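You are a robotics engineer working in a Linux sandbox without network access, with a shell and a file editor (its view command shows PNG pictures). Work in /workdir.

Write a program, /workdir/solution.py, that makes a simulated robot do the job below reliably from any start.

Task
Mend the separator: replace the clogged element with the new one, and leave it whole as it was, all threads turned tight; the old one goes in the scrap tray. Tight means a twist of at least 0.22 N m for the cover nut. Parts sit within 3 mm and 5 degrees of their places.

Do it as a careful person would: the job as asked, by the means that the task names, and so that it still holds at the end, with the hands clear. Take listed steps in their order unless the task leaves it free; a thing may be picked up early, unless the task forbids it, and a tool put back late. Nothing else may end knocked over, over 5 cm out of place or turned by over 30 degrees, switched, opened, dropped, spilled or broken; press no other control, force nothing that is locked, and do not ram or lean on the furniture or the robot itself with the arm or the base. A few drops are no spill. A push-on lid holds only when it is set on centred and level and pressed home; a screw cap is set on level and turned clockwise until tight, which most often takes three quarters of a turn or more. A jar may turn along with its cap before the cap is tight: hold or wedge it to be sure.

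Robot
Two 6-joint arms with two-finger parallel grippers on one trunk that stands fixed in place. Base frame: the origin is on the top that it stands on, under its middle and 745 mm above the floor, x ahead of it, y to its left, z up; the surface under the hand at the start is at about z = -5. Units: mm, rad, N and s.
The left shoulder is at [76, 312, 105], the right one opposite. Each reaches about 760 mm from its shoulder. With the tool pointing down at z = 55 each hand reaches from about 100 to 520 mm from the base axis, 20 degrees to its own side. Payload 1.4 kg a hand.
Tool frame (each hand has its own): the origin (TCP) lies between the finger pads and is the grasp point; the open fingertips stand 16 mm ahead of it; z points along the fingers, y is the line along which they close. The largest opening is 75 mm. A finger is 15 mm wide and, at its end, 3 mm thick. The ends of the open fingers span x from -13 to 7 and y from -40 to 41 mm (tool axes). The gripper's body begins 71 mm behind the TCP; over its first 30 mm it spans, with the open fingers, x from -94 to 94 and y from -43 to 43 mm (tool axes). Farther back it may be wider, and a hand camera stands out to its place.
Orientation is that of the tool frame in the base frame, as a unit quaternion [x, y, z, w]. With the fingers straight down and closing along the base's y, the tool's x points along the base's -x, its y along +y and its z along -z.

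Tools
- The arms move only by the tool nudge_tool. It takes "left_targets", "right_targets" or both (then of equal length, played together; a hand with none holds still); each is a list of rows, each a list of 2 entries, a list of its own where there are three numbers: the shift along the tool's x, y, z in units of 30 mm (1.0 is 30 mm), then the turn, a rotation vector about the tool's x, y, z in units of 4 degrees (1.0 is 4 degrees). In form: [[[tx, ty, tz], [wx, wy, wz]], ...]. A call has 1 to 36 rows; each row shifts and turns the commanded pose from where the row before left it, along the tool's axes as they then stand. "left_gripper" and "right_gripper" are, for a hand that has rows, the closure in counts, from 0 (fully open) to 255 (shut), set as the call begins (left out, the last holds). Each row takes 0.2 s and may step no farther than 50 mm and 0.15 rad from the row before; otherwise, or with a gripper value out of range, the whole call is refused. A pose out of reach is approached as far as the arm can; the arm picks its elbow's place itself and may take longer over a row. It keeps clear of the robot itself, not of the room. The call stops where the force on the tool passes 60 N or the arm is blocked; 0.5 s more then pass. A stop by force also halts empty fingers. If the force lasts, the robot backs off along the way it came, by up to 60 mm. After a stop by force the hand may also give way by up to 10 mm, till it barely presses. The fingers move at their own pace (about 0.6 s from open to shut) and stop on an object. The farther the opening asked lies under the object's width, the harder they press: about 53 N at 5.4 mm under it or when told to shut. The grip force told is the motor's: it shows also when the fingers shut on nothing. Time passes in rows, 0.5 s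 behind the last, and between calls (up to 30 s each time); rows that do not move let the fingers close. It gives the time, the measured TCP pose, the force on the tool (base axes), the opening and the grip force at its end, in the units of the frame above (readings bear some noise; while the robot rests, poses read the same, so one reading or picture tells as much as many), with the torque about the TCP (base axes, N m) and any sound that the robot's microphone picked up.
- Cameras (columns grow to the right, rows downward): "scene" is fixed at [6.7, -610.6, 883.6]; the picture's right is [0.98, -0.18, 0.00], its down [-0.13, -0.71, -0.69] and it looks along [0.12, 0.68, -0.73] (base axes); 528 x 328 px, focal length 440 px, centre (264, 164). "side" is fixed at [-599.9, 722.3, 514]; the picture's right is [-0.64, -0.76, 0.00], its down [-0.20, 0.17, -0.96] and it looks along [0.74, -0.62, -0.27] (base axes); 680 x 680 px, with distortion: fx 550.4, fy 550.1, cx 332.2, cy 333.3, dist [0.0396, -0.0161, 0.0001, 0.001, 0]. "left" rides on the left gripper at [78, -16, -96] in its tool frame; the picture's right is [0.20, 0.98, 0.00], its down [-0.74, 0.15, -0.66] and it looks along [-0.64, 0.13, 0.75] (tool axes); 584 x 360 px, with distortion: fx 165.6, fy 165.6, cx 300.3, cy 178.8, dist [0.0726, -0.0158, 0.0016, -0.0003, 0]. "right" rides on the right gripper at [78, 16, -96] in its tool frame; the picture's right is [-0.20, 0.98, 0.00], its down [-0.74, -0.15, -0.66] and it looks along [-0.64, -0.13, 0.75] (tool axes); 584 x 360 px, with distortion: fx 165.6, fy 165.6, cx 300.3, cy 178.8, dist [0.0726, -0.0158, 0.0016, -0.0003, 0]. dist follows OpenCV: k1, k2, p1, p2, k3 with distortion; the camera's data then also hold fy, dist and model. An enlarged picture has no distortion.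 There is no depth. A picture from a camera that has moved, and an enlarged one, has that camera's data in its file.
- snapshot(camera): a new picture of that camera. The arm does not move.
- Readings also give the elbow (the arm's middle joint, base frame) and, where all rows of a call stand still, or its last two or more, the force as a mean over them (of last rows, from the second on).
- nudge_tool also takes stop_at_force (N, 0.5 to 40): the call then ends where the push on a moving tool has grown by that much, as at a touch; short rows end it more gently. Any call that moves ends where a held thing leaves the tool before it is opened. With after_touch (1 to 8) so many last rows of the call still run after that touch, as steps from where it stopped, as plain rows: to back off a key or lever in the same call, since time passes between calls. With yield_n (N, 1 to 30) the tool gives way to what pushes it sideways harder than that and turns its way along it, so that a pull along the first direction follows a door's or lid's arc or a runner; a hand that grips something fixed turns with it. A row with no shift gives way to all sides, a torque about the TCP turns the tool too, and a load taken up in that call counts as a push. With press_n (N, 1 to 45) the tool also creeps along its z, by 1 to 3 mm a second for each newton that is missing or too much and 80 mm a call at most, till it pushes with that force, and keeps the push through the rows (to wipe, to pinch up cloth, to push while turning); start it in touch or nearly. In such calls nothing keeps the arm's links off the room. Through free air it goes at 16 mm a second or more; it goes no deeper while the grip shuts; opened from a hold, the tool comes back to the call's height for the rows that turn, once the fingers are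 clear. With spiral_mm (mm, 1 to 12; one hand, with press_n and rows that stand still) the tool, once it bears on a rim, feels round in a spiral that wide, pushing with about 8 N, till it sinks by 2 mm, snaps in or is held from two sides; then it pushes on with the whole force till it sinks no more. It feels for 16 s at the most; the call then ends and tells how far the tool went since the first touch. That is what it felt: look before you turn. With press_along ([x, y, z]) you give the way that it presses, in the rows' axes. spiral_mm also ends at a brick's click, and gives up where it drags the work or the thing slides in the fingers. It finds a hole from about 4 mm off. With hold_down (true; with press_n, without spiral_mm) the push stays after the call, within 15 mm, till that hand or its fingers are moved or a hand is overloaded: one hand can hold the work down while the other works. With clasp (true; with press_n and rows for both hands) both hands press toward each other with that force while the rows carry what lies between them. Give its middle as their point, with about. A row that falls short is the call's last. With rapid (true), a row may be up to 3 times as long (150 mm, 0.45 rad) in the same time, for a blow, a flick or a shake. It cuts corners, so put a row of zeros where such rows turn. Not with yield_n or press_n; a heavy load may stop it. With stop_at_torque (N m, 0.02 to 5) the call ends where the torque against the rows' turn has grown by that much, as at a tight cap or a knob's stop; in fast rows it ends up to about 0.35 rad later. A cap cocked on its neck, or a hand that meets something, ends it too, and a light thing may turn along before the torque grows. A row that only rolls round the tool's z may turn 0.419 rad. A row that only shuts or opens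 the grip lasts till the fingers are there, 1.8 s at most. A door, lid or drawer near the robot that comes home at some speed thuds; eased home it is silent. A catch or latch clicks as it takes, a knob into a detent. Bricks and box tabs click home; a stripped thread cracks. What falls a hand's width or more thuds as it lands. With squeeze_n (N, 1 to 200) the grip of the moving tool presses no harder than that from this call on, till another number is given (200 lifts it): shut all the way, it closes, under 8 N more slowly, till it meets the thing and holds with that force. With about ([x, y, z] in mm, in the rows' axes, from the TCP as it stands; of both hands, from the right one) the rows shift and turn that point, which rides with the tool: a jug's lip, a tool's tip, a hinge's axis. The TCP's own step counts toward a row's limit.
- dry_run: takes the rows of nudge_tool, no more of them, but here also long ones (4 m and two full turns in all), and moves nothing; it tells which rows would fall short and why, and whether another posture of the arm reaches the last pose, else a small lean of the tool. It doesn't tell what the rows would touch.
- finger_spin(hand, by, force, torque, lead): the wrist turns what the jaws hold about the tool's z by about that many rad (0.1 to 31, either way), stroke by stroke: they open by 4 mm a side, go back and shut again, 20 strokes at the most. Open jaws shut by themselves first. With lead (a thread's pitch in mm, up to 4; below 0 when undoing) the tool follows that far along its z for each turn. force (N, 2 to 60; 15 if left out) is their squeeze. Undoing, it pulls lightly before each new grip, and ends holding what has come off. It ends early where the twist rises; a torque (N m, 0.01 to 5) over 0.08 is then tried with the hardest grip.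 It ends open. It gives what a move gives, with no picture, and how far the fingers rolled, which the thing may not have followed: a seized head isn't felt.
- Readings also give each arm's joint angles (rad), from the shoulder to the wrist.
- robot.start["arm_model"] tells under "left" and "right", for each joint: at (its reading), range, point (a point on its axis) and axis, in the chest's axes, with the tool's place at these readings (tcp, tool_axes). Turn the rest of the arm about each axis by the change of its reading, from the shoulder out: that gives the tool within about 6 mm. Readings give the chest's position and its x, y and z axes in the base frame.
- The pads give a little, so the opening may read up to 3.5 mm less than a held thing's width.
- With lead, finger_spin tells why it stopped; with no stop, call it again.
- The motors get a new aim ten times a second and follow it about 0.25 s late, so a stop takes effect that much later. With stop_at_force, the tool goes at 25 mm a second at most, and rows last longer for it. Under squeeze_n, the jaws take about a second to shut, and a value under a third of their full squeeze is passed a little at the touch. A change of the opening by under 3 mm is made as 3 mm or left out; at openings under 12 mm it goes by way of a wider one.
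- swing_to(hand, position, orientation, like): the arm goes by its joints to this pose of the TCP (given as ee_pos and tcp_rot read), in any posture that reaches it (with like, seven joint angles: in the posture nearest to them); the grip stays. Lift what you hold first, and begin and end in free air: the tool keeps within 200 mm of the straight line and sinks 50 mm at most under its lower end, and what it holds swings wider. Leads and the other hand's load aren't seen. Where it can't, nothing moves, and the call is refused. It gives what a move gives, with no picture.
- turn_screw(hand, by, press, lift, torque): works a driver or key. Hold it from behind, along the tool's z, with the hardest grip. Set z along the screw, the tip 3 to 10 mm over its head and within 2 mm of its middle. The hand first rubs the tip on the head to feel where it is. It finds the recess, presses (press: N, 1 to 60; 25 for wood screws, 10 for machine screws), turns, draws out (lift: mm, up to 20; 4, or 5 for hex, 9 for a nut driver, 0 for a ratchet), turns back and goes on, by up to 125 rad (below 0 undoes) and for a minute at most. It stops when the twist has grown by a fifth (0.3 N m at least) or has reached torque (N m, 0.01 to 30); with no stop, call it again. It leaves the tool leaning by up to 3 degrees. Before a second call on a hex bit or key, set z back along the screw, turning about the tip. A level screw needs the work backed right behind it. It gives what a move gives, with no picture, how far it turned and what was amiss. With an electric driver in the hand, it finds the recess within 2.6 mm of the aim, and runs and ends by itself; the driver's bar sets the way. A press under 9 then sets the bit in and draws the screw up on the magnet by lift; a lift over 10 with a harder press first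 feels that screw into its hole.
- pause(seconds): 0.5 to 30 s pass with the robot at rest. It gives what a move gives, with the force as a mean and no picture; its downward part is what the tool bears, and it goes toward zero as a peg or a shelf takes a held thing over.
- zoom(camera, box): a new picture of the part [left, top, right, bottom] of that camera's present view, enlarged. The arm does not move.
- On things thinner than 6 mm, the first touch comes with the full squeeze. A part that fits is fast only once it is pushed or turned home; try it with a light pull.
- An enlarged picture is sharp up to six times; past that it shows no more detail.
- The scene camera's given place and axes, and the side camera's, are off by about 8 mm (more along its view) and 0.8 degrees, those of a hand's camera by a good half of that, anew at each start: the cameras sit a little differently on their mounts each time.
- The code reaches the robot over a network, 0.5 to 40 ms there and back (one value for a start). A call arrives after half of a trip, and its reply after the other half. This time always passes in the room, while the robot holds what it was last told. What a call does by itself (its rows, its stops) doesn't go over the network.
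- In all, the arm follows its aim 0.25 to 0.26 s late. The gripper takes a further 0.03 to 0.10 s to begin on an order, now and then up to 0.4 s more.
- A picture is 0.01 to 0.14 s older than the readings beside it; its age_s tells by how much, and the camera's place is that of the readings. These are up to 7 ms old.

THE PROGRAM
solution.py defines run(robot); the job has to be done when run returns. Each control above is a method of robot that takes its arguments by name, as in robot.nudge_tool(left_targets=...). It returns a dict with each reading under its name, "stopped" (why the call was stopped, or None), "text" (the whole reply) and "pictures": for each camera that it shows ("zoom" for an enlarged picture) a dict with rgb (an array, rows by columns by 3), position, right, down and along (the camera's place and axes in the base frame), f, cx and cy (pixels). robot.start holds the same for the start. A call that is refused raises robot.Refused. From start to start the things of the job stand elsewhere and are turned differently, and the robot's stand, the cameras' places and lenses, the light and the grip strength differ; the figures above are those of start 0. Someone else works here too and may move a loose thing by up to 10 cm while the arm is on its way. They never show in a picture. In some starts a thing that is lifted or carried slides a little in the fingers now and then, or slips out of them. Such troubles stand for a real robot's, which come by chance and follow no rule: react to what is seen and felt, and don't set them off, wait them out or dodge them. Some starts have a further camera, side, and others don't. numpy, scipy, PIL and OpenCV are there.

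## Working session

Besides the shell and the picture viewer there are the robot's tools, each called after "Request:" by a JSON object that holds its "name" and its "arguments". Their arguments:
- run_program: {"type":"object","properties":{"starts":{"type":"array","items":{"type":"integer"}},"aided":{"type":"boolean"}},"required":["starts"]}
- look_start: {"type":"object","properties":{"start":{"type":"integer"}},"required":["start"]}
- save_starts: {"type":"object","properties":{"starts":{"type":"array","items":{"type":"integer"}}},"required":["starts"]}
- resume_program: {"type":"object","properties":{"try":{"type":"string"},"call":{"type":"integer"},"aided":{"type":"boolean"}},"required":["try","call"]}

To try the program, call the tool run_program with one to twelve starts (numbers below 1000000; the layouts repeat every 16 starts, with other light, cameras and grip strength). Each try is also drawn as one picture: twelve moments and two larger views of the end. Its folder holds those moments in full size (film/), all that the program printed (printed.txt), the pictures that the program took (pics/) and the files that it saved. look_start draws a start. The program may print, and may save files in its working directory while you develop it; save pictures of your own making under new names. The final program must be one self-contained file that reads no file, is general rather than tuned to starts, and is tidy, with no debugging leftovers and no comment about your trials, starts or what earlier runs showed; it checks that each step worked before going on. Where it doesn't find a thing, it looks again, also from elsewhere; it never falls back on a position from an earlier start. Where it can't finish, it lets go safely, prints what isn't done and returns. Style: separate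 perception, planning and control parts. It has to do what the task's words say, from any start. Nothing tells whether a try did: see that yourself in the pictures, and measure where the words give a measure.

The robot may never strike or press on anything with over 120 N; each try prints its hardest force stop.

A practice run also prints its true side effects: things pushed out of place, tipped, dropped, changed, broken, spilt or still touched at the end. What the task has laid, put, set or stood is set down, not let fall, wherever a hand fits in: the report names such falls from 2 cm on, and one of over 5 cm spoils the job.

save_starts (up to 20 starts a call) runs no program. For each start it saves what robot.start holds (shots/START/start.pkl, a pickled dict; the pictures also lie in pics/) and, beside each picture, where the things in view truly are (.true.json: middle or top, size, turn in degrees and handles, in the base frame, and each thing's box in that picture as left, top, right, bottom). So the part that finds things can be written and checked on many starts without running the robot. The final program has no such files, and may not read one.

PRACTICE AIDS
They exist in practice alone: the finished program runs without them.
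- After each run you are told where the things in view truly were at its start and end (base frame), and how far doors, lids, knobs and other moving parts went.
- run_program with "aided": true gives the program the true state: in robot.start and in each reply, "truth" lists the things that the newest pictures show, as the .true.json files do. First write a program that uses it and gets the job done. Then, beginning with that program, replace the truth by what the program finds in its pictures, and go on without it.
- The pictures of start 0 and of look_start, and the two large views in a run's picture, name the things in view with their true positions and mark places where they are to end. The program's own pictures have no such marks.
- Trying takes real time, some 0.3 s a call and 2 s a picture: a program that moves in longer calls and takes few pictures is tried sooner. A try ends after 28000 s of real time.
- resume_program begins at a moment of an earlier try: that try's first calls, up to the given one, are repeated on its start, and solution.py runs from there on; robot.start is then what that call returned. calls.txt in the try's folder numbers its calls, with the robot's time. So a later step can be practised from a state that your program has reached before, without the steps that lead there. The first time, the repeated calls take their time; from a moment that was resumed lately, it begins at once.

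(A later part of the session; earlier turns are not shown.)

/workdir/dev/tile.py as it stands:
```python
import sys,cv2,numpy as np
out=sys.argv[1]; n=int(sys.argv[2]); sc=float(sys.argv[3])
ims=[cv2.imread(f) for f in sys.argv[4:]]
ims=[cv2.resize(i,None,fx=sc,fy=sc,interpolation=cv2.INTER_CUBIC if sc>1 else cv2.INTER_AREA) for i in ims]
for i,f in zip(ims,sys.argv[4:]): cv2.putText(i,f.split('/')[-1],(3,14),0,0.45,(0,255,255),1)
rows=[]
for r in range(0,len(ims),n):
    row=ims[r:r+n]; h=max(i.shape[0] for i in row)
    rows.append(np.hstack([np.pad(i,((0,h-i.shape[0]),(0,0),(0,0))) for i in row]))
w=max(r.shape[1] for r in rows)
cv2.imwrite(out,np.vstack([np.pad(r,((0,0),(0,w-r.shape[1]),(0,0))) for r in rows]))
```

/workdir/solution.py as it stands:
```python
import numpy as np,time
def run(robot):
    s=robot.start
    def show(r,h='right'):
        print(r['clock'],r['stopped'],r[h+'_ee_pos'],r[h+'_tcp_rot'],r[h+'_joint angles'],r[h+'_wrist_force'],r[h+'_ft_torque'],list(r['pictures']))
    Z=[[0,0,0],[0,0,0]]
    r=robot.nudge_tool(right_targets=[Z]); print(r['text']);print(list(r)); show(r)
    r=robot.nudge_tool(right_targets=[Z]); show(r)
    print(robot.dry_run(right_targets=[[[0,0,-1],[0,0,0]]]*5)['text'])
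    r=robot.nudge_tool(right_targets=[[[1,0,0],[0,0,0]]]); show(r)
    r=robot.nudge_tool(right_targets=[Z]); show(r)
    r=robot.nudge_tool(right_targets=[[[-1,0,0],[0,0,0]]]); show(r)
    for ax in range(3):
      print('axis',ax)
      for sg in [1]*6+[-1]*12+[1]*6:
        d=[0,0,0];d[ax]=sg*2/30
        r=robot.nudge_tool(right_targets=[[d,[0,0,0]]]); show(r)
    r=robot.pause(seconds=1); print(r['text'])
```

```bash
cd /workdir; cat runs/003*/printed.txt
```

```text
clock: 0.8
left_ee_pos: [397.6, 296.2, 130.1]
left_tcp_rot: [0.0, 1.0, -0.003, -0.01]
left_wrist_force: [-0.3, -0.2, -0.7]
left_mean force: [0.28, 0.11, 0.22]
left_ft_torque: [0.0, 0.03, -0.02]
left_gripper_width: 75.1
left_grasp_force: 0.0
left_joint angles: [0.007, 0.454, 0.0, 1.248, 1.461, 1.564, 0.009]
left_elbow: [196.0, 298.9, 341.9]
right_ee_pos: [398.1, -295.8, 119.1]
right_tcp_rot: [0.0, 1.0, 0.004, -0.012]
right_wrist_force: [0.6, 0.7, -0.5]
right_mean force: [-0.05, 0.09, -0.03]
right_ft_torque: [-0.02, 0.0, -0.01]
right_gripper_width: 75.1
right_grasp_force: 0.1
right_joint angles: [0.009, 0.456, 0.0, 1.292, 1.419, 1.564, 0.007]
right_elbow: [196.1, -299.0, 342.0]
right joints allow a turn about the tool's z of: [2.094, -2.094]
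chest position: [0.0, -0.1, 105.0]
chest axes: [[1.0, 0.0, 0.0], [0.0, 1.0, 0.0], [0.0, 0.0, 1.0]]
['stopped', 'text', 'clock', 'left_ee_pos', 'left_tcp_rot', 'left_wrist_force', 'left_mean force', 'left_ft_torque', 'left_gripper_width', 'left_grasp_force', 'left_joint angles', 'left_elbow', 'right_ee_pos', 'right_tcp_rot', 'right_wrist_force', 'right_mean force', 'right_ft_torque', 'right_gripper_width', 'right_grasp_force', 'right_joint angles', 'right_elbow', "right joints allow a turn about the tool's z of", 'chest position', 'chest axes', 'pictures']
0.8 None [398.1, -295.8, 119.1] [0.0, 1.0, 0.004, -0.012] [0.009, 0.456, 0.0, 1.292, 1.419, 1.564, 0.007] [0.6, 0.7, -0.5] [-0.02, 0.0, -0.01] []
1.5 None [398.1, -295.8, 119.1] [0.0, 1.0, 0.004, -0.012] [0.009, 0.456, 0.0, 1.292, 1.419, 1.564, 0.007] [0.5, -0.3, -0.1] [-0.02, 0.01, 0.02] []
right hand would fall short: row 2, 3, 4, 5 (row 2: joint 4 at its end (1 is at the shoulder); short by 32.0 mm and 0.0 rad; no clear posture reaches the last pose from here; it does with the tool turned by [0.0, -0.524, 0.0] rad about the base axes)
2.2 None [368.6, -295.4, 119.0] [-0.001, 1.0, 0.004, -0.015] [0.01, 0.337, 0.0, 1.459, 1.375, 1.564, 0.009] [7.1, 0.1, 2.5] [0.0, 0.06, 0.01] []
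3.0 None [368.1, -295.8, 118.9] [-0.001, 1.0, 0.004, -0.016] [0.009, 0.339, 0.0, 1.459, 1.377, 1.564, 0.007] [3.5, 0.0, 0.8] [0.01, 0.08, -0.01] []
3.7 None [397.8, -296.0, 118.6] [0.0, 1.0, 0.004, -0.009] [0.007, 0.447, 0.0, 1.304, 1.408, 1.564, 0.007] [-9.7, -0.7, -4.2] [0.02, -0.1, 0.0] []
axis 0
4.4 None [398.0, -295.9, 118.8] [0.0, 1.0, 0.004, -0.008] [0.009, 0.447, 0.0, 1.304, 1.407, 1.564, 0.007] [-1.8, -1.0, -0.5] [-0.02, -0.06, -0.01] []
5.2 None [395.3, -296.1, 116.9] [0.0, 1.0, 0.003, -0.013] [0.007, 0.445, 0.0, 1.316, 1.407, 1.564, 0.007] [2.8, 0.5, 0.7] [0.03, 0.0, -0.02] []
5.9 None [392.4, -295.7, 117.9] [0.0, 1.0, 0.003, -0.014] [0.007, 0.435, 0.0, 1.328, 1.407, 1.564, 0.007] [2.4, 1.0, 1.5] [-0.02, -0.01, 0.01] []
6.6 None [389.9, -295.9, 118.5] [0.0, 1.0, 0.003, -0.015] [0.007, 0.426, 0.0, 1.339, 1.407, 1.564, 0.007] [4.1, 0.5, 1.1] [0.02, 0.02, 0.02] []
7.4 None [387.4, -296.0, 118.1] [0.0, 1.0, 0.003, -0.016] [0.009, 0.417, 0.0, 1.353, 1.403, 1.564, 0.007] [5.2, 0.2, 1.4] [-0.01, 0.03, -0.02] []
8.1 None [385.7, -295.9, 118.5] [0.0, 1.0, 0.003, -0.016] [0.009, 0.41, 0.0, 1.361, 1.403, 1.564, 0.007] [2.9, -0.4, 1.3] [-0.02, 0.04, 0.0] []
8.8 None [386.6, -296.3, 118.6] [0.0, 1.0, 0.004, -0.014] [0.007, 0.41, 0.0, 1.36, 1.4, 1.564, 0.007] [-0.5, 0.0, 2.8] [0.01, 0.1, -0.04] []
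9.6 None [388.6, -295.7, 119.6] [0.0, 1.0, 0.004, -0.011] [0.009, 0.414, 0.0, 1.349, 1.401, 1.564, 0.007] [-3.3, -0.2, -1.7] [-0.03, 0.01, 0.01] []
10.3 None [391.2, -295.2, 119.1] [-0.002, 1.0, 0.004, -0.011] [0.01, 0.424, 0.0, 1.337, 1.403, 1.564, 0.007] [-9.8, -1.0, -4.6] [0.0, -0.09, 0.0] []
11.0 None [394.0, -295.7, 119.5] [0.0, 1.0, 0.003, -0.01] [0.007, 0.433, 0.0, 1.321, 1.407, 1.564, 0.007] [-3.7, -0.3, -2.1] [0.01, -0.05, -0.01] []
11.8 None [395.1, -295.7, 118.9] [0.0, 1.0, 0.003, -0.01] [0.009, 0.438, 0.0, 1.316, 1.407, 1.564, 0.007] [-2.4, 0.0, -0.3] [0.01, -0.04, 0.0] []
12.5 None [397.6, -295.7, 119.3] [0.0, 1.0, 0.003, -0.01] [0.009, 0.447, 0.0, 1.302, 1.412, 1.564, 0.007] [-2.7, 0.2, -0.5] [0.02, -0.02, -0.01] []
13.2 None [400.1, -296.1, 119.2] [0.0, 1.0, 0.004, -0.009] [0.007, 0.459, 0.0, 1.285, 1.415, 1.564, 0.007] [-1.4, 0.3, -1.3] [0.04, -0.04, 0.01] []
13.9 None [402.4, -294.4, 119.1] [-0.002, 1.0, 0.004, -0.009] [0.012, 0.468, 0.0, 1.271, 1.419, 1.564, 0.009] [-10.0, -0.2, -3.8] [0.02, 0.07, 0.04] []
14.7 None [403.1, -295.5, 119.5] [-0.001, 1.0, 0.003, -0.01] [0.009, 0.473, 0.0, 1.264, 1.424, 1.564, 0.007] [-2.5, -0.3, -1.5] [-0.01, -0.01, -0.02] []
15.4 None [405.3, -295.7, 119.9] [0.0, 1.0, 0.003, -0.01] [0.009, 0.483, 0.0, 1.246, 1.431, 1.564, 0.007] [-3.2, 1.3, -1.8] [0.01, -0.05, -0.03] []
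16.1 None [408.0, -295.7, 119.5] [0.0, 1.0, 0.003, -0.01] [0.009, 0.494, 0.0, 1.232, 1.435, 1.564, 0.007] [-4.3, -0.4, -1.3] [0.01, -0.04, -0.02] []
16.9 None [409.3, -296.2, 119.1] [0.0, 1.0, 0.003, -0.01] [0.007, 0.501, 0.0, 1.223, 1.438, 1.564, 0.007] [-3.7, 1.0, -2.1] [-0.01, 0.0, -0.01] []
17.6 None [409.1, -295.9, 119.3] [0.0, 1.0, 0.003, -0.011] [0.009, 0.499, 0.0, 1.223, 1.438, 1.564, 0.007] [1.3, -0.6, 1.1] [0.01, -0.01, 0.04] []
18.3 None [406.7, -295.8, 117.9] [0.0, 1.0, 0.003, -0.015] [0.007, 0.497, 0.0, 1.234, 1.438, 1.564, 0.007] [3.0, 0.3, 1.1] [0.0, 0.01, -0.02] []
19.1 None [404.2, -296.1, 117.9] [0.0, 1.0, 0.004, -0.016] [0.007, 0.489, 0.0, 1.248, 1.436, 1.564, 0.007] [5.3, 0.8, 1.7] [-0.01, 0.06, -0.02] []
19.8 None [402.1, -295.9, 118.4] [0.0, 1.0, 0.004, -0.017] [0.007, 0.482, 0.0, 1.257, 1.435, 1.564, 0.007] [2.8, 0.2, 1.8] [0.02, 0.0, -0.05] []
20.5 None [399.7, -295.7, 117.9] [0.0, 1.0, 0.004, -0.017] [0.009, 0.473, 0.0, 1.272, 1.429, 1.564, 0.007] [4.1, 0.0, 1.2] [0.01, 0.04, -0.01] []
21.2 None [397.5, -296.0, 118.9] [0.0, 1.0, 0.004, -0.017] [0.009, 0.463, 0.0, 1.283, 1.429, 1.564, 0.007] [3.5, -0.4, 1.7] [-0.02, 0.0, -0.02] []
axis 1
22.0 None [397.3, -294.8, 118.8] [-0.001, 1.0, 0.003, -0.017] [0.01, 0.463, 0.0, 1.286, 1.429, 1.564, 0.009] [1.5, -1.0, -0.1] [0.02, 0.08, 0.04] []
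22.7 None [397.3, -292.8, 118.4] [-0.001, 1.0, 0.003, -0.016] [0.016, 0.463, 0.0, 1.286, 1.428, 1.564, 0.014] [3.4, -0.7, 1.7] [0.0, 0.04, -0.01] []
23.4 None [397.0, -290.8, 118.2] [-0.001, 1.0, 0.004, -0.018] [0.021, 0.461, 0.0, 1.288, 1.426, 1.564, 0.019] [1.3, 0.6, -0.8] [0.0, 0.0, 0.03] []
24.2 None [397.1, -289.1, 118.2] [-0.001, 1.0, 0.003, -0.017] [0.026, 0.461, 0.0, 1.288, 1.424, 1.564, 0.024] [2.1, -0.1, 1.0] [-0.01, 0.02, 0.08] []
24.9 None [397.2, -287.0, 118.2] [-0.001, 1.0, 0.003, -0.017] [0.031, 0.461, 0.0, 1.288, 1.424, 1.564, 0.03] [2.4, -0.5, 0.7] [0.01, 0.02, 0.04] []
25.6 None [397.1, -285.0, 118.2] [-0.001, 1.0, 0.003, -0.017] [0.037, 0.461, 0.0, 1.288, 1.424, 1.564, 0.035] [1.9, 0.1, 0.6] [0.0, 0.07, 0.03] []
26.4 None [397.2, -285.8, 118.1] [-0.001, 1.0, 0.003, -0.017] [0.035, 0.461, 0.0, 1.288, 1.424, 1.564, 0.033] [1.6, 0.0, 0.3] [0.0, 0.03, 0.01] []
27.1 None [397.1, -286.8, 118.3] [0.0, 1.0, 0.003, -0.017] [0.031, 0.461, 0.0, 1.288, 1.424, 1.564, 0.031] [1.0, 0.6, -0.3] [0.01, 0.03, -0.01] []
27.8 None [397.2, -288.7, 118.2] [0.0, 1.0, 0.003, -0.017] [0.026, 0.461, 0.0, 1.29, 1.424, 1.564, 0.026] [2.7, 0.4, 0.6] [0.01, 0.03, -0.04] []
28.6 None [397.2, -291.2, 117.9] [0.001, 1.0, 0.004, -0.016] [0.019, 0.461, 0.0, 1.29, 1.424, 1.564, 0.021] [0.1, -0.1, -0.4] [-0.01, 0.03, -0.02] []
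29.3 None [397.6, -293.1, 118.5] [0.0, 1.0, 0.003, -0.016] [0.016, 0.461, 0.0, 1.288, 1.424, 1.564, 0.016] [6.6, 0.1, 1.7] [0.0, 0.06, 0.0] []
30.0 None [397.2, -295.1, 118.8] [0.0, 1.0, 0.003, -0.016] [0.01, 0.459, 0.0, 1.288, 1.426, 1.564, 0.01] [1.7, 1.5, -1.7] [-0.02, -0.03, -0.09] []
30.8 None [397.4, -296.9, 118.5] [0.0, 1.0, 0.003, -0.016] [0.005, 0.461, 0.0, 1.288, 1.424, 1.564, 0.005] [-6.3, 1.6, -2.2] [0.0, -0.03, -0.05] []
31.5 None [397.7, -298.4, 118.3] [0.0, 1.0, 0.003, -0.016] [0.002, 0.461, 0.0, 1.288, 1.424, 1.564, 0.002] [2.0, 0.4, -0.2] [0.01, 0.03, -0.03] []
32.2 None [398.0, -300.8, 118.4] [0.0, 1.0, 0.003, -0.015] [-0.005, 0.459, 0.0, 1.288, 1.422, 1.564, -0.005] [10.4, 1.4, 2.8] [-0.02, 0.07, -0.05] []
33.0 None [396.9, -302.8, 118.0] [0.001, 1.0, 0.004, -0.017] [-0.01, 0.459, 0.0, 1.292, 1.424, 1.564, -0.009] [1.2, 1.1, -0.3] [0.01, 0.03, -0.01] []
33.7 None [397.2, -304.9, 118.0] [0.001, 1.0, 0.004, -0.016] [-0.016, 0.459, 0.0, 1.292, 1.422, 1.564, -0.016] [3.9, 0.8, 1.1] [-0.03, 0.01, -0.08] []
34.4 None [396.9, -307.2, 117.9] [0.0, 1.0, 0.003, -0.017] [-0.021, 0.459, 0.0, 1.292, 1.422, 1.564, -0.021] [-6.8, 1.8, -3.3] [0.02, -0.06, -0.08] []
35.1 None [397.5, -306.1, 118.1] [-0.001, 1.0, 0.003, -0.015] [-0.019, 0.459, 0.0, 1.292, 1.421, 1.564, -0.019] [0.5, 0.3, 0.1] [0.0, 0.0, 0.0] []
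35.9 None [397.5, -305.0, 118.1] [-0.001, 1.0, 0.003, -0.016] [-0.016, 0.459, 0.0, 1.292, 1.421, 1.564, -0.017] [0.1, -0.6, -0.5] [0.02, -0.03, 0.01] []
36.6 None [398.1, -303.5, 118.5] [-0.001, 1.0, 0.004, -0.013] [-0.012, 0.459, 0.0, 1.29, 1.419, 1.564, -0.012] [9.4, -1.5, 2.6] [0.04, 0.06, 0.06] []
37.3 None [397.8, -302.0, 118.3] [-0.001, 1.0, 0.003, -0.015] [-0.007, 0.459, 0.0, 1.29, 1.421, 1.564, -0.009] [1.6, -0.5, 0.9] [-0.01, 0.0, -0.01] []
38.1 None [397.6, -299.0, 118.3] [-0.001, 1.0, 0.003, -0.015] [0.0, 0.459, 0.0, 1.29, 1.422, 1.564, -0.002] [-0.7, -0.2, -1.5] [-0.04, -0.01, 0.0] []
38.8 None [397.5, -297.2, 118.2] [-0.001, 1.0, 0.003, -0.015] [0.005, 0.459, 0.0, 1.29, 1.422, 1.564, 0.003] [-0.8, -0.3, -1.0] [0.06, 0.03, 0.0] []
axis 2
39.5 None [398.3, -297.2, 118.0] [-0.001, 1.0, 0.003, -0.014] [0.005, 0.459, 0.0, 1.292, 1.419, 1.564, 0.002] [3.2, -0.6, 1.4] [-0.03, 0.07, 0.05] []
40.3 None [397.7, -298.0, 114.5] [0.0, 1.0, 0.004, -0.015] [0.002, 0.457, 0.0, 1.307, 1.405, 1.564, 0.003] [8.3, 1.0, 3.0] [-0.01, 0.13, -0.05] []
41.0 None [397.3, -296.7, 112.5] [-0.001, 1.0, 0.003, -0.016] [0.007, 0.459, 0.0, 1.314, 1.4, 1.564, 0.003] [1.0, -0.8, 0.3] [0.0, 0.02, 0.02] []
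41.7 None [397.8, -296.2, 111.0] [-0.001, 1.0, 0.003, -0.015] [0.007, 0.459, 0.0, 1.319, 1.393, 1.564, 0.005] [2.6, 0.4, 1.2] [0.01, 0.05, 0.01] []
42.5 None [398.2, -296.9, 108.9] [-0.001, 1.0, 0.003, -0.014] [0.005, 0.459, 0.0, 1.328, 1.382, 1.564, 0.003] [3.4, -0.2, 1.4] [-0.01, 0.08, -0.03] []
43.2 None [398.0, -296.4, 107.4] [-0.001, 1.0, 0.003, -0.015] [0.007, 0.459, 0.0, 1.333, 1.379, 1.564, 0.005] [1.5, 0.4, 0.5] [0.0, 0.02, 0.01] []
43.9 None [397.5, -296.0, 108.0] [-0.001, 1.0, 0.003, -0.016] [0.007, 0.459, 0.0, 1.333, 1.381, 1.564, 0.005] [1.5, -0.2, -1.7] [0.0, -0.04, 0.03] []
44.6 None [397.8, -296.5, 108.3] [-0.001, 1.0, 0.004, -0.015] [0.005, 0.459, 0.0, 1.332, 1.382, 1.564, 0.003] [2.5, 0.5, -0.7] [-0.02, -0.01, 0.0] []
45.4 None [398.5, -296.1, 111.2] [-0.001, 1.0, 0.004, -0.014] [0.007, 0.459, 0.0, 1.318, 1.391, 1.564, 0.005] [-2.3, -0.2, -2.2] [-0.01, -0.01, 0.03] []
46.1 None [397.5, -296.6, 112.4] [-0.001, 1.0, 0.004, -0.015] [0.007, 0.459, 0.0, 1.316, 1.398, 1.564, 0.005] [0.0, -0.3, -1.7] [-0.02, -0.03, 0.03] []
46.8 None [398.1, -296.1, 115.1] [-0.001, 1.0, 0.004, -0.014] [0.007, 0.459, 0.0, 1.304, 1.407, 1.564, 0.005] [-1.2, -0.3, -2.0] [0.01, -0.03, 0.01] []
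47.6 None [397.5, -296.3, 116.2] [-0.001, 1.0, 0.004, -0.015] [0.007, 0.457, 0.0, 1.3, 1.414, 1.564, 0.005] [0.4, -0.8, -1.2] [0.01, 0.0, 0.0] []
48.3 None [397.9, -296.2, 119.5] [-0.001, 1.0, 0.004, -0.014] [0.007, 0.457, 0.0, 1.286, 1.424, 1.564, 0.005] [-1.4, -1.7, -1.9] [0.04, -0.04, -0.01] []
49.0 None [397.5, -296.7, 121.3] [0.0, 1.0, 0.004, -0.014] [0.007, 0.457, 0.0, 1.281, 1.431, 1.564, 0.005] [1.2, 0.3, -0.6] [-0.02, -0.03, 0.0] []
49.8 None [398.3, -295.8, 124.0] [-0.001, 1.0, 0.004, -0.011] [0.009, 0.457, 0.0, 1.267, 1.44, 1.564, 0.005] [-1.1, -0.4, -1.4] [-0.01, -0.01, -0.05] []
50.5 None [398.6, -295.5, 127.2] [-0.001, 1.0, 0.003, -0.011] [0.009, 0.457, 0.0, 1.255, 1.45, 1.564, 0.007] [-4.1, -0.8, -1.4] [0.02, 0.0, 0.02] []
51.2 None [397.9, -295.6, 128.6] [-0.001, 1.0, 0.003, -0.012] [0.009, 0.459, 0.0, 1.25, 1.457, 1.564, 0.007] [-10.3, -0.4, -5.6] [0.01, -0.08, 0.0] []
52.0 None [399.1, -296.0, 131.9] [-0.001, 1.0, 0.004, -0.01] [0.007, 0.459, 0.0, 1.232, 1.468, 1.564, 0.007] [-5.0, 0.2, -2.9] [-0.01, -0.07, 0.03] []
52.7 None [398.5, -295.8, 130.4] [-0.001, 1.0, 0.004, -0.01] [0.009, 0.459, 0.0, 1.241, 1.463, 1.564, 0.007] [1.5, 0.6, 2.4] [0.0, 0.04, 0.04] []
53.4 None [398.0, -296.0, 128.6] [-0.001, 1.0, 0.003, -0.013] [0.007, 0.459, 0.0, 1.248, 1.459, 1.564, 0.007] [1.5, -1.2, 1.1] [-0.02, 0.01, -0.05] []
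54.1 None [397.1, -296.0, 125.3] [-0.001, 1.0, 0.003, -0.016] [0.007, 0.461, 0.0, 1.262, 1.45, 1.564, 0.007] [-4.5, 0.0, -2.2] [0.02, 0.0, 0.01] []
54.9 None [398.1, -297.2, 124.1] [0.001, 1.0, 0.004, -0.013] [0.003, 0.459, 0.0, 1.267, 1.442, 1.564, 0.005] [9.2, 1.3, 3.3] [0.02, 0.08, -0.03] []
55.6 None [397.3, -295.9, 120.9] [-0.001, 1.0, 0.003, -0.016] [0.009, 0.459, 0.0, 1.279, 1.435, 1.564, 0.007] [2.2, 0.0, 1.0] [0.0, 0.03, 0.0] []
56.3 None [397.4, -296.4, 119.6] [0.0, 1.0, 0.003, -0.016] [0.007, 0.459, 0.0, 1.285, 1.428, 1.564, 0.007] [2.1, 0.9, 1.0] [-0.02, 0.04, -0.03] []
clock: 57.9
left_ee_pos: [397.5, 296.1, 130.1]
left_tcp_rot: [0.0, 1.0, -0.003, -0.01]
left_wrist_force: [-0.2, 0.0, 0.3]
left_mean force: [0.1, 0.14, 0.04]
left_ft_torque: [0.01, -0.05, 0.03]
left_gripper_width: 75.1
left_grasp_force: 0.1
left_joint angles: [0.007, 0.454, 0.0, 1.248, 1.461, 1.564, 0.009]
left_elbow: [196.0, 298.9, 341.9]
right_ee_pos: [397.3, -296.4, 119.6]
right_tcp_rot: [0.0, 1.0, 0.003, -0.016]
right_wrist_force: [2.2, -0.1, 1.2]
right_mean force: [1.78, 0.13, 0.79]
right_ft_torque: [0.0, 0.04, -0.03]
right_gripper_width: 75.1
right_grasp_force: 0.0
right_joint angles: [0.007, 0.459, 0.0, 1.285, 1.428, 1.564, 0.007]
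right_elbow: [196.8, -299.1, 341.9]
chest position: [0.0, -0.1, 105.0]
chest axes: [[1.0, 0.0, 0.0], [0.0, 1.0, 0.0], [0.0, 0.0, 1.0]]
```

```bash
cd /workdir
cat > dev/kin.py <<'E'
import time

import cv2
import numpy as np
from scipy.spatial.transform import Rotation

UP = np.array([0.0, 0.0, 1.0])
SIDE = {"left": 1.0, "right": -1.0}


def unit(v):
    v = np.asarray(v, float)
    return v / np.maximum(np.linalg.norm(v, axis=-1, keepdims=True), 1e-12)


def rot(vector):
    return cv2.Rodrigues(np.asarray(vector, float))[0]


def rotvec(matrix):
    return Rotation.from_matrix(matrix[:3, :3]).as_rotvec()


def pose(position=(0, 0, 0), rotation=np.eye(3)):
    out = np.eye(4)
    out[:3, :3], out[:3, 3] = rotation, position
    return out


def inv(frame):
    return pose(-frame[:3, :3].T @ frame[:3, 3], frame[:3, :3].T)


def apply(frame, points):
    return np.asarray(points, float) @ frame[:3, :3].T + frame[:3, 3]


def blend(a, b, t):
    return pose(a[:3, 3] + t * (b[:3, 3] - a[:3, 3]), a[:3, :3] @ rot(t * rotvec(inv(a) @ b)))


def tool_pose(position, heading, lean, roll=0.0):
    """Fingers down, leaned by `lean` so that they point toward `heading`."""
    down = np.diag([-1.0, 1.0, -1.0])
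    return pose(position, rot([0, 0, heading]) @ rot([0, -lean, 0]) @ down @ rot([0, 0, roll]))


SHOULDER_Z = 105.0
JOINT_POINTS = np.array([[0, 0, 0], [20, 0, 0], [20, 0, 264], [265, 0, 324], [265, 0, 250], [265, 0, 250.0]])
JOINT_AXES = np.array([[0, 0, 1], [0, 1, 0], [0, 1, 0], [0, 1, 0], [-1, 0, 0], [0, 0, -1.0]])
HOME_TCP = pose([221.0, 0, 83.7], np.diag([-1.0, 1.0, -1.0]))
JOINT_LOW = np.array([-2.58, -1.535, -1.535, -3.106, -1.535, -2.059])
JOINT_HIGH = np.array([2.58, 2.059, 1.483, -0.035, 1.535, 2.059])


def arm_base(hand):
    return np.array([60.0, 300.0 * SIDE[hand], SHOULDER_Z])


def link_frames(hand, q):
    frame, frames = pose(arm_base(hand)), []
    for point, axis, angle in zip(JOINT_POINTS, JOINT_AXES, q):
        turn = rot(axis * angle)
        frame = frame @ pose(point - turn @ point, turn)
        frames.append(frame)
    return frames


def forward(hand, q):
    return link_frames(hand, q)[-1] @ HOME_TCP


def inverse(hand, tool):
    wrist = apply(tool, [-44.0, 0, -166.3]) - arm_base(hand)
    yaw = np.arctan2(wrist[1], wrist[0])
    axes = rot([0, 0, -yaw]) @ tool[:3, :3]
    bend = np.arcsin(np.clip(-axes[1, 2], -1, 1))
    pitch = np.arctan2(-axes[0, 2], -axes[2, 2])
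    rest = rot([bend, 0, 0]) @ rot([0, -pitch, 0]) @ axes
    roll = np.arctan2(rest[0, 1], rest[1, 1])
    out = np.hypot(wrist[0], wrist[1]) + 74 * np.sin(pitch) - 20
    high = wrist[2] + 74 * np.cos(pitch)
    upper, fore = 264.0, np.hypot(245, 60)
    cosine = (out ** 2 + high ** 2 - upper ** 2 - fore ** 2) / (2 * upper * fore)
    if abs(cosine) > 1:
        return None
    knee = np.arccos(cosine)
    shoulder = np.arctan2(out, high) - np.arctan2(fore * np.sin(knee), upper + fore * cosine)
    elbow = knee - np.arctan2(245, 60)
    return np.array([yaw, shoulder, elbow, pitch - shoulder - elbow, bend, roll])


def read_pose(reply, hand):
    return pose(reply[hand + "_ee_pos"], Rotation.from_quat(reply[hand + "_tcp_rot"]).as_matrix())


def read_joints(reply, hand):
    q, s = reply[hand + "_joint angles"], -SIDE[hand]
    return np.array([s * q[0], q[1], q[3] - np.pi / 2, q[4] - np.pi / 2, s * (q[5] - np.pi / 2), s * q[6]])

E
cat > dev/arm0.py <<'E'

import pickle
np.set_printoptions(precision=2,suppress=True,linewidth=170)
class Arm:
    def __init__(s,robot,hand):
        s.robot,s.hand=robot,hand; s.r=robot.start; s.cmd=read_pose(s.r,hand)
    @property
    def T(s): return read_pose(s.r,s.hand)
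    @property
    def q(s): return read_joints(s.r,s.hand)
    def send(s,poses,grip=None,**kw):
        for i in range(0,len(poses),36):
            rows=[]
            for P in poses[i:i+36]:
                d=inv(s.cmd)@P; rows.append([list(d[:3,3]/30),list(np.degrees(rotvec(d))/4)]); s.cmd=P
            a={s.hand+'_targets':rows}
            if grip is not None: a[s.hand+'_gripper']=int(round(255*(1-grip/75)))
            s.r=s.robot.nudge_tool(**a,**kw)
            if s.r['stopped']:
                print('STOP',s.r['stopped']); s.cmd=s.T; return False
        return True
    def line(s,T,step=20,**kw):
        d=inv(s.cmd)@T
        n=int(max(np.linalg.norm(d[:3,3])/step,np.linalg.norm(rotvec(d))/0.12))+1
        return s.send([blend(s.cmd,T,(i+1)/n) for i in range(n)],**kw)
    def joint(s,q,**kw):
        q0=inverse(s.hand,s.cmd)
        if np.shape(q)==(4,4): q=inverse(s.hand,q)
        n=1
        while True:
            P=[forward(s.hand,q0+(q-q0)*i/n) for i in range(n+1)]
            if all(np.linalg.norm((inv(a)@b)[:3,3])<35 and np.linalg.norm(rotvec(inv(a)@b))<0.13 for a,b in zip(P,P[1:])): break
            n+=1
        return s.send(P[1:]+[P[-1]],**kw)
def proj(p,P):
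    d=np.array(P,float)-p['position']; z=d@p['along']
    x,y=d@p['right']/z,d@p['down']/z
    if 'dist' in p:
        k1,k2,p1,p2,k3=p['dist']; r2=x*x+y*y; g=1+k1*r2+k2*r2*r2+k3*r2**3
        x,y=x*g+2*p1*x*y+p2*(r2+2*x*x),y*g+p1*(r2+2*y*y)+2*p2*x*y
    return p['cx']+p['f']*x,p['cy']+p.get('fy',p['f'])*y,p['f']/z
def zoom_at(robot,cam,p,P,r):
    u,v,k=proj(p,P); H,W=p['rgb'].shape[:2]
    box=[max(0,int(u-r*k)),max(0,int(v-r*k)),min(W,int(u+r*k)),min(H,int(v+r*k))]
    try: return robot.zoom(camera=cam,box=box)['pictures']['zoom']
    except robot.Refused as e: print(e)
E
cat > dev/e1.py <<'E'
def run(robot):
    a=Arm(robot,'right'); p=robot.start['pictures']['side']
    print(a.T, forward('right',a.q), a.q, inverse('right',a.T))
    P=np.array([250,-560,120.]); d=P-p['position']; az=np.arctan2(d[1],d[0])
    for h,g in [(az-np.pi/2,75),(az-np.pi,75),(az-np.pi,36),(az,36)]:
        T=tool_pose(P,h,0.0)
        a.joint(T,grip=g); print(a.T[:3,3],a.q,a.r['right_gripper_width'])
        zoom_at(robot,'side',p,P+[0,0,110],170)
        zoom_at(robot,'side',p,P+[0,0,30],80)
E
cat dev/kin.py dev/arm0.py dev/e1.py > solution.py
```

```text
(no output)
```

Request:
{"name": "run_program", "arguments": {"starts": [12], "aided": true}}

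```text
start 12: the program ran to its end; ended at 13 s after 12 calls; force stops 0; side effects: none; picture: runs/004_start12/film.png
truly, at the start (base frame, mm): new element middle [-1.0, -112.0, 37.0], turned 100.0 degrees; filter cover middle [196.0, 76.0, 95.0], turned -98.0 degrees; cover nut middle [196.0, 76.0, 166.0], turned -120.0 degrees; clogged element middle [196.0, 76.0, 80.0], turned -98.0 degrees; scrap top [194.0, -166.0, 0.0], turned -98.0 degrees; leaflet middle [468.0, 61.0, 128.0], turned -107.0 degrees; scrap tray middle [194.0, -166.0, 13.0], turned -98.0 degrees; click torque wrench handle middle [746.0, -413.0, 291.0], turned to -0.0 degrees (shut 0.0, open 8.0); torque wrench head middle [779.0, -168.0, 291.0], turned to 0.0 degrees (shut -1.0, open 4.0)
truly, at the end (base frame, mm): new element middle [-1.0, -112.0, 37.0], turned 100.0 degrees; filter cover middle [196.0, 76.0, 95.0], turned -98.0 degrees; cover nut middle [196.0, 76.0, 166.0], turned -120.0 degrees; clogged element middle [196.0, 76.0, 80.0], turned -98.0 degrees; scrap top [194.0, -166.0, 0.0], turned -98.0 degrees; leaflet middle [468.0, 61.0, 128.0], turned -107.0 degrees; scrap tray middle [194.0, -166.0, 13.0], turned -98.0 degrees
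truly, parts that move: click torque wrench handle turns from 0 (shut) to 8 (open) degrees: -0 at the start, -0 to -0 on the way, -0 at the end; torque wrench head turns from -1 (shut) to 4 (open) degrees: 0 at the start, 0 to 0 on the way, 0 at the end
[[  -1.     -0.     -0.02  398.8 ]
 [  -0.      1.      0.01 -295.7 ]
 [   0.02    0.01   -1.    122.5 ]
 [   0.      0.      0.      1.  ]] [[  -1.      0.     -0.02  398.58]
 [   0.      1.      0.01 -295.86]
 [   0.02    0.01   -1.    122.51]
 [   0.      0.      0.      1.  ]] [ 0.01  0.45 -0.29 -0.14 -0.01  0.01] [ 0.01  0.46 -0.29 -0.14 -0.01  0.01]
[ 250.  -559.1  117.5] [-0.99  0.35 -0.13 -0.21  0.    0.37] 75.0
[ 250.2 -558.8  118.4] [-1.07  0.13  0.14 -0.26  0.    1.85] 75.0
[ 249.3 -559.1  118.4] [-1.07  0.13  0.14 -0.27  0.    1.86] 36.0
[ 248.1 -558.6  120.5] [-0.82  0.26 -0.02 -0.24 -0.   -1.03] 36.0
```

```bash
cd /workdir; python3 dev/tile.py v/a.png 4 0.75 runs/004*/pics/*zoom*.png
```

```text
(no output)
```

View /workdir/v/a.png

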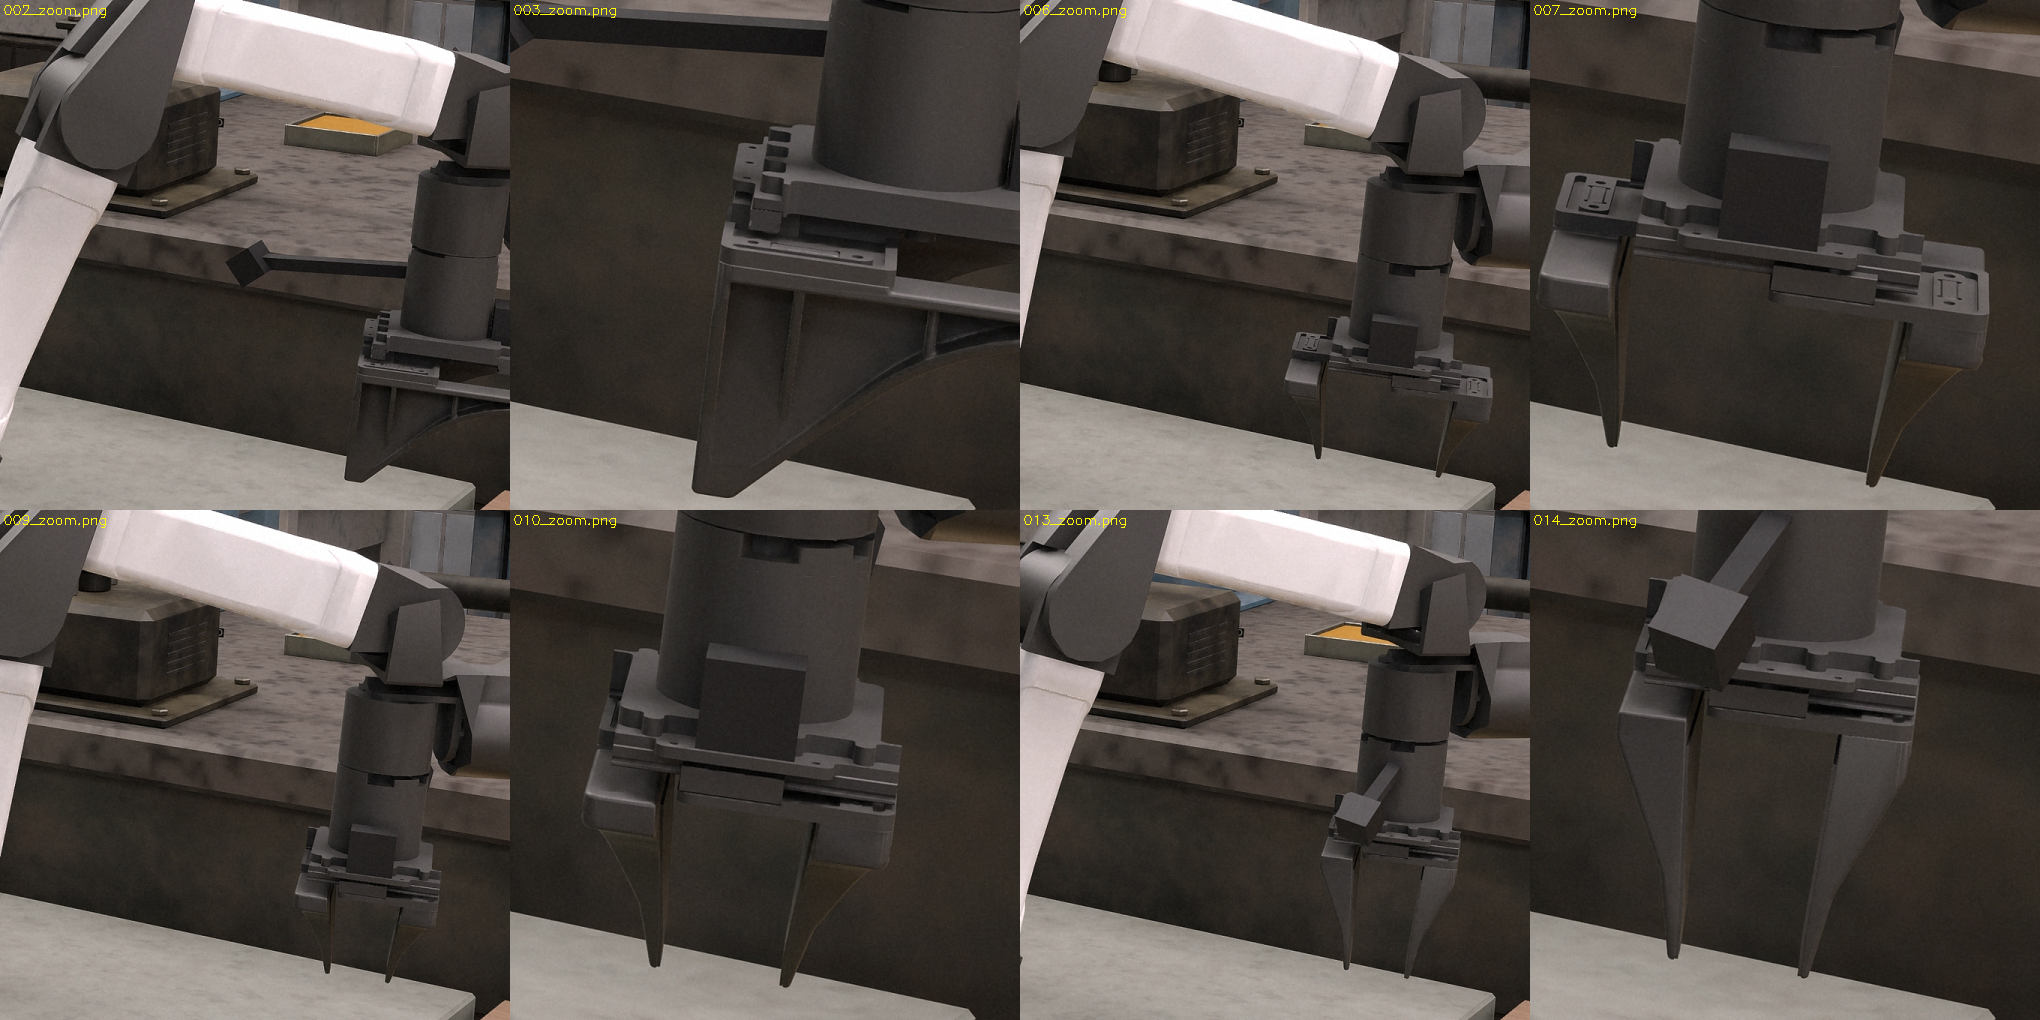

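```bash
cd /workdir
cat > dev/e2.py <<'E'
def run(robot):
    S=robot.start
    tr={t['name']:t for t in S['truth']}
    C=np.array(tr['filter cover']['centre'])
    rng=np.random.default_rng(1); log=[]
    fixed={c:[zoom_at(robot,c,S['pictures'][c],C+[0,0,dz],r) for dz,r in [(-10,125),(50,60),(-70,80)]] for c in ['scene','side']}
    for hand in ['right','left']:
        a=Arm(robot,hand); q0=a.q; s=SIDE[hand]
        park=np.array([0,-0.5,0.1,-0.1,0,0])
        a.joint(park)
        n=0
        while n<(26 if hand=='right' else 10):
            P=C*[1,1,0]+[rng.uniform(-60,60),s*rng.uniform(0,220),rng.uniform(150,330)]
            if P[2]<250 and abs(P[1]-C[1])<150: continue
            d=P-arm_base(hand)
            T=tool_pose(P,np.arctan2(d[1],d[0])+rng.uniform(-0.7,0.7),rng.uniform(0.2,1.1),rng.uniform(-.15,.15))
            q=inverse(hand,T)
            if q is None or (q<JOINT_LOW+0.1).any() or (q>JOINT_HIGH-0.05).any(): continue
            qa=inverse(hand,a.cmd)
            pts=np.array([apply(forward(hand,qa+(q-qa)*t),[[0,40,16],[0,-40,16],[90,0,-96]]) for t in np.linspace(0,1,20)]).reshape(-1,3)
            if ((np.linalg.norm(pts[:,:2]-C[:2],axis=1)<90)&(pts[:,2]<215)).any(): continue
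            n+=1
            a.joint(q)
            r=robot.snapshot(camera=hand); p=r['pictures'][hand]
            z=zoom_at(robot,hand,p,C-[0,0,10],130)
            log.append(dict(hand=hand,r={k:v for k,v in a.r.items() if k!='truth'},p=p,z=z,cmd=a.cmd))
        a.line(pose([0,0,0])@a.cmd); a.joint(np.r_[a.q[0],park[1:]]); a.joint(park)
    print(list(r))
    pickle.dump(dict(log=log,truth=tr,fixed=fixed,start=S),open('cal.pkl','wb'))
E
cat dev/kin.py dev/arm0.py dev/e2.py > solution.py
```

```text
(no output)
```

Request:
{"name": "run_program", "arguments": {"starts": [4,12], "aided": true}}

```text
start 4: the program ran to its end; ended at 85 s after 122 calls; force stops 0; side effects: none; picture: runs/005_start4/film.png
truly, at the start (base frame, mm): new element middle [63.0, -80.0, 38.0], turned -96.0 degrees; filter cover middle [182.0, 98.0, 96.0], turned -94.0 degrees; cover nut middle [182.0, 98.0, 165.0], turned -171.0 degrees; clogged element middle [182.0, 98.0, 81.0], turned -94.0 degrees; scrap top [193.0, -143.0, 1.0], turned -94.0 degrees; leaflet middle [489.0, 79.0, 129.0], turned -89.0 degrees; scrap tray middle [193.0, -143.0, 14.0], turned -94.0 degrees; click torque wrench handle middle [758.0, -358.0, 292.0], turned to -0.0 degrees (shut 0.0, open 8.0)
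truly, at the end (base frame, mm): new element middle [63.0, -80.0, 38.0], turned -96.0 degrees; filter cover middle [182.0, 98.0, 96.0], turned -94.0 degrees; cover nut middle [182.0, 98.0, 165.0], turned -171.0 degrees; clogged element middle [182.0, 98.0, 81.0], turned -94.0 degrees; scrap tray middle [193.0, -143.0, 14.0], turned -94.0 degrees; leaflet middle [489.0, 79.0, 129.0], turned -89.0 degrees
truly, parts that move: click torque wrench handle turns from 0 (shut) to 8 (open) degrees: -0 at the start, -0 to -0 on the way, -0 at the end
439 is not a number from 0 to 360
-1497258 is not a number from 0 to 584
8487035246 is not a number from 0 to 584
['stopped', 'text', 'taken', 'truth', 'pictures']

start 12: the program ran to its end; ended at 85 s after 122 calls; force stops 0; side effects: none; picture: runs/005_start12/film.png
truly, at the start (base frame, mm): new element middle [-1.0, -112.0, 37.0], turned 100.0 degrees; filter cover middle [196.0, 76.0, 95.0], turned -98.0 degrees; cover nut middle [196.0, 76.0, 166.0], turned -120.0 degrees; clogged element middle [196.0, 76.0, 80.0], turned -98.0 degrees; scrap top [194.0, -166.0, 0.0], turned -98.0 degrees; leaflet middle [468.0, 61.0, 128.0], turned -107.0 degrees; scrap tray middle [194.0, -166.0, 13.0], turned -98.0 degrees; click torque wrench handle middle [746.0, -413.0, 291.0], turned to -0.0 degrees (shut 0.0, open 8.0); torque wrench head middle [779.0, -168.0, 291.0], turned to 0.0 degrees (shut -1.0, open 4.0)
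truly, at the end (base frame, mm): new element middle [-1.0, -112.0, 37.0], turned 100.0 degrees; filter cover middle [196.0, 76.0, 95.0], turned -98.0 degrees; cover nut middle [196.0, 76.0, 166.0], turned -120.0 degrees; clogged element middle [196.0, 76.0, 80.0], turned -98.0 degrees; scrap top [194.0, -166.0, 0.0], turned -98.0 degrees; scrap tray middle [194.0, -166.0, 13.0], turned -98.0 degrees; leaflet middle [468.0, 61.0, 128.0], turned -107.0 degrees
truly, parts that move: click torque wrench handle turns from 0 (shut) to 8 (open) degrees: -0 at the start, -0 to -0 on the way, -0 at the end; torque wrench head turns from -1 (shut) to 4 (open) degrees: 0 at the start, 0 to 0 on the way, 0 at the end
58781002 is not a number from 0 to 584
['stopped', 'text', 'taken', 'truth', 'pictures']
```

```bash
cd /workdir; ls runs/005*; python3 dev/tile.py v/a.png 3 1 $(ls runs/005*/pics/*.png | sed -n '11,22p')
```

```text
runs/005_start12:
cal.pkl
calls.txt
film
film.png
pics
printed.txt
solution.py

runs/005_start4:
cal.pkl
calls.txt
film
film.png
pics
printed.txt
solution.py
```

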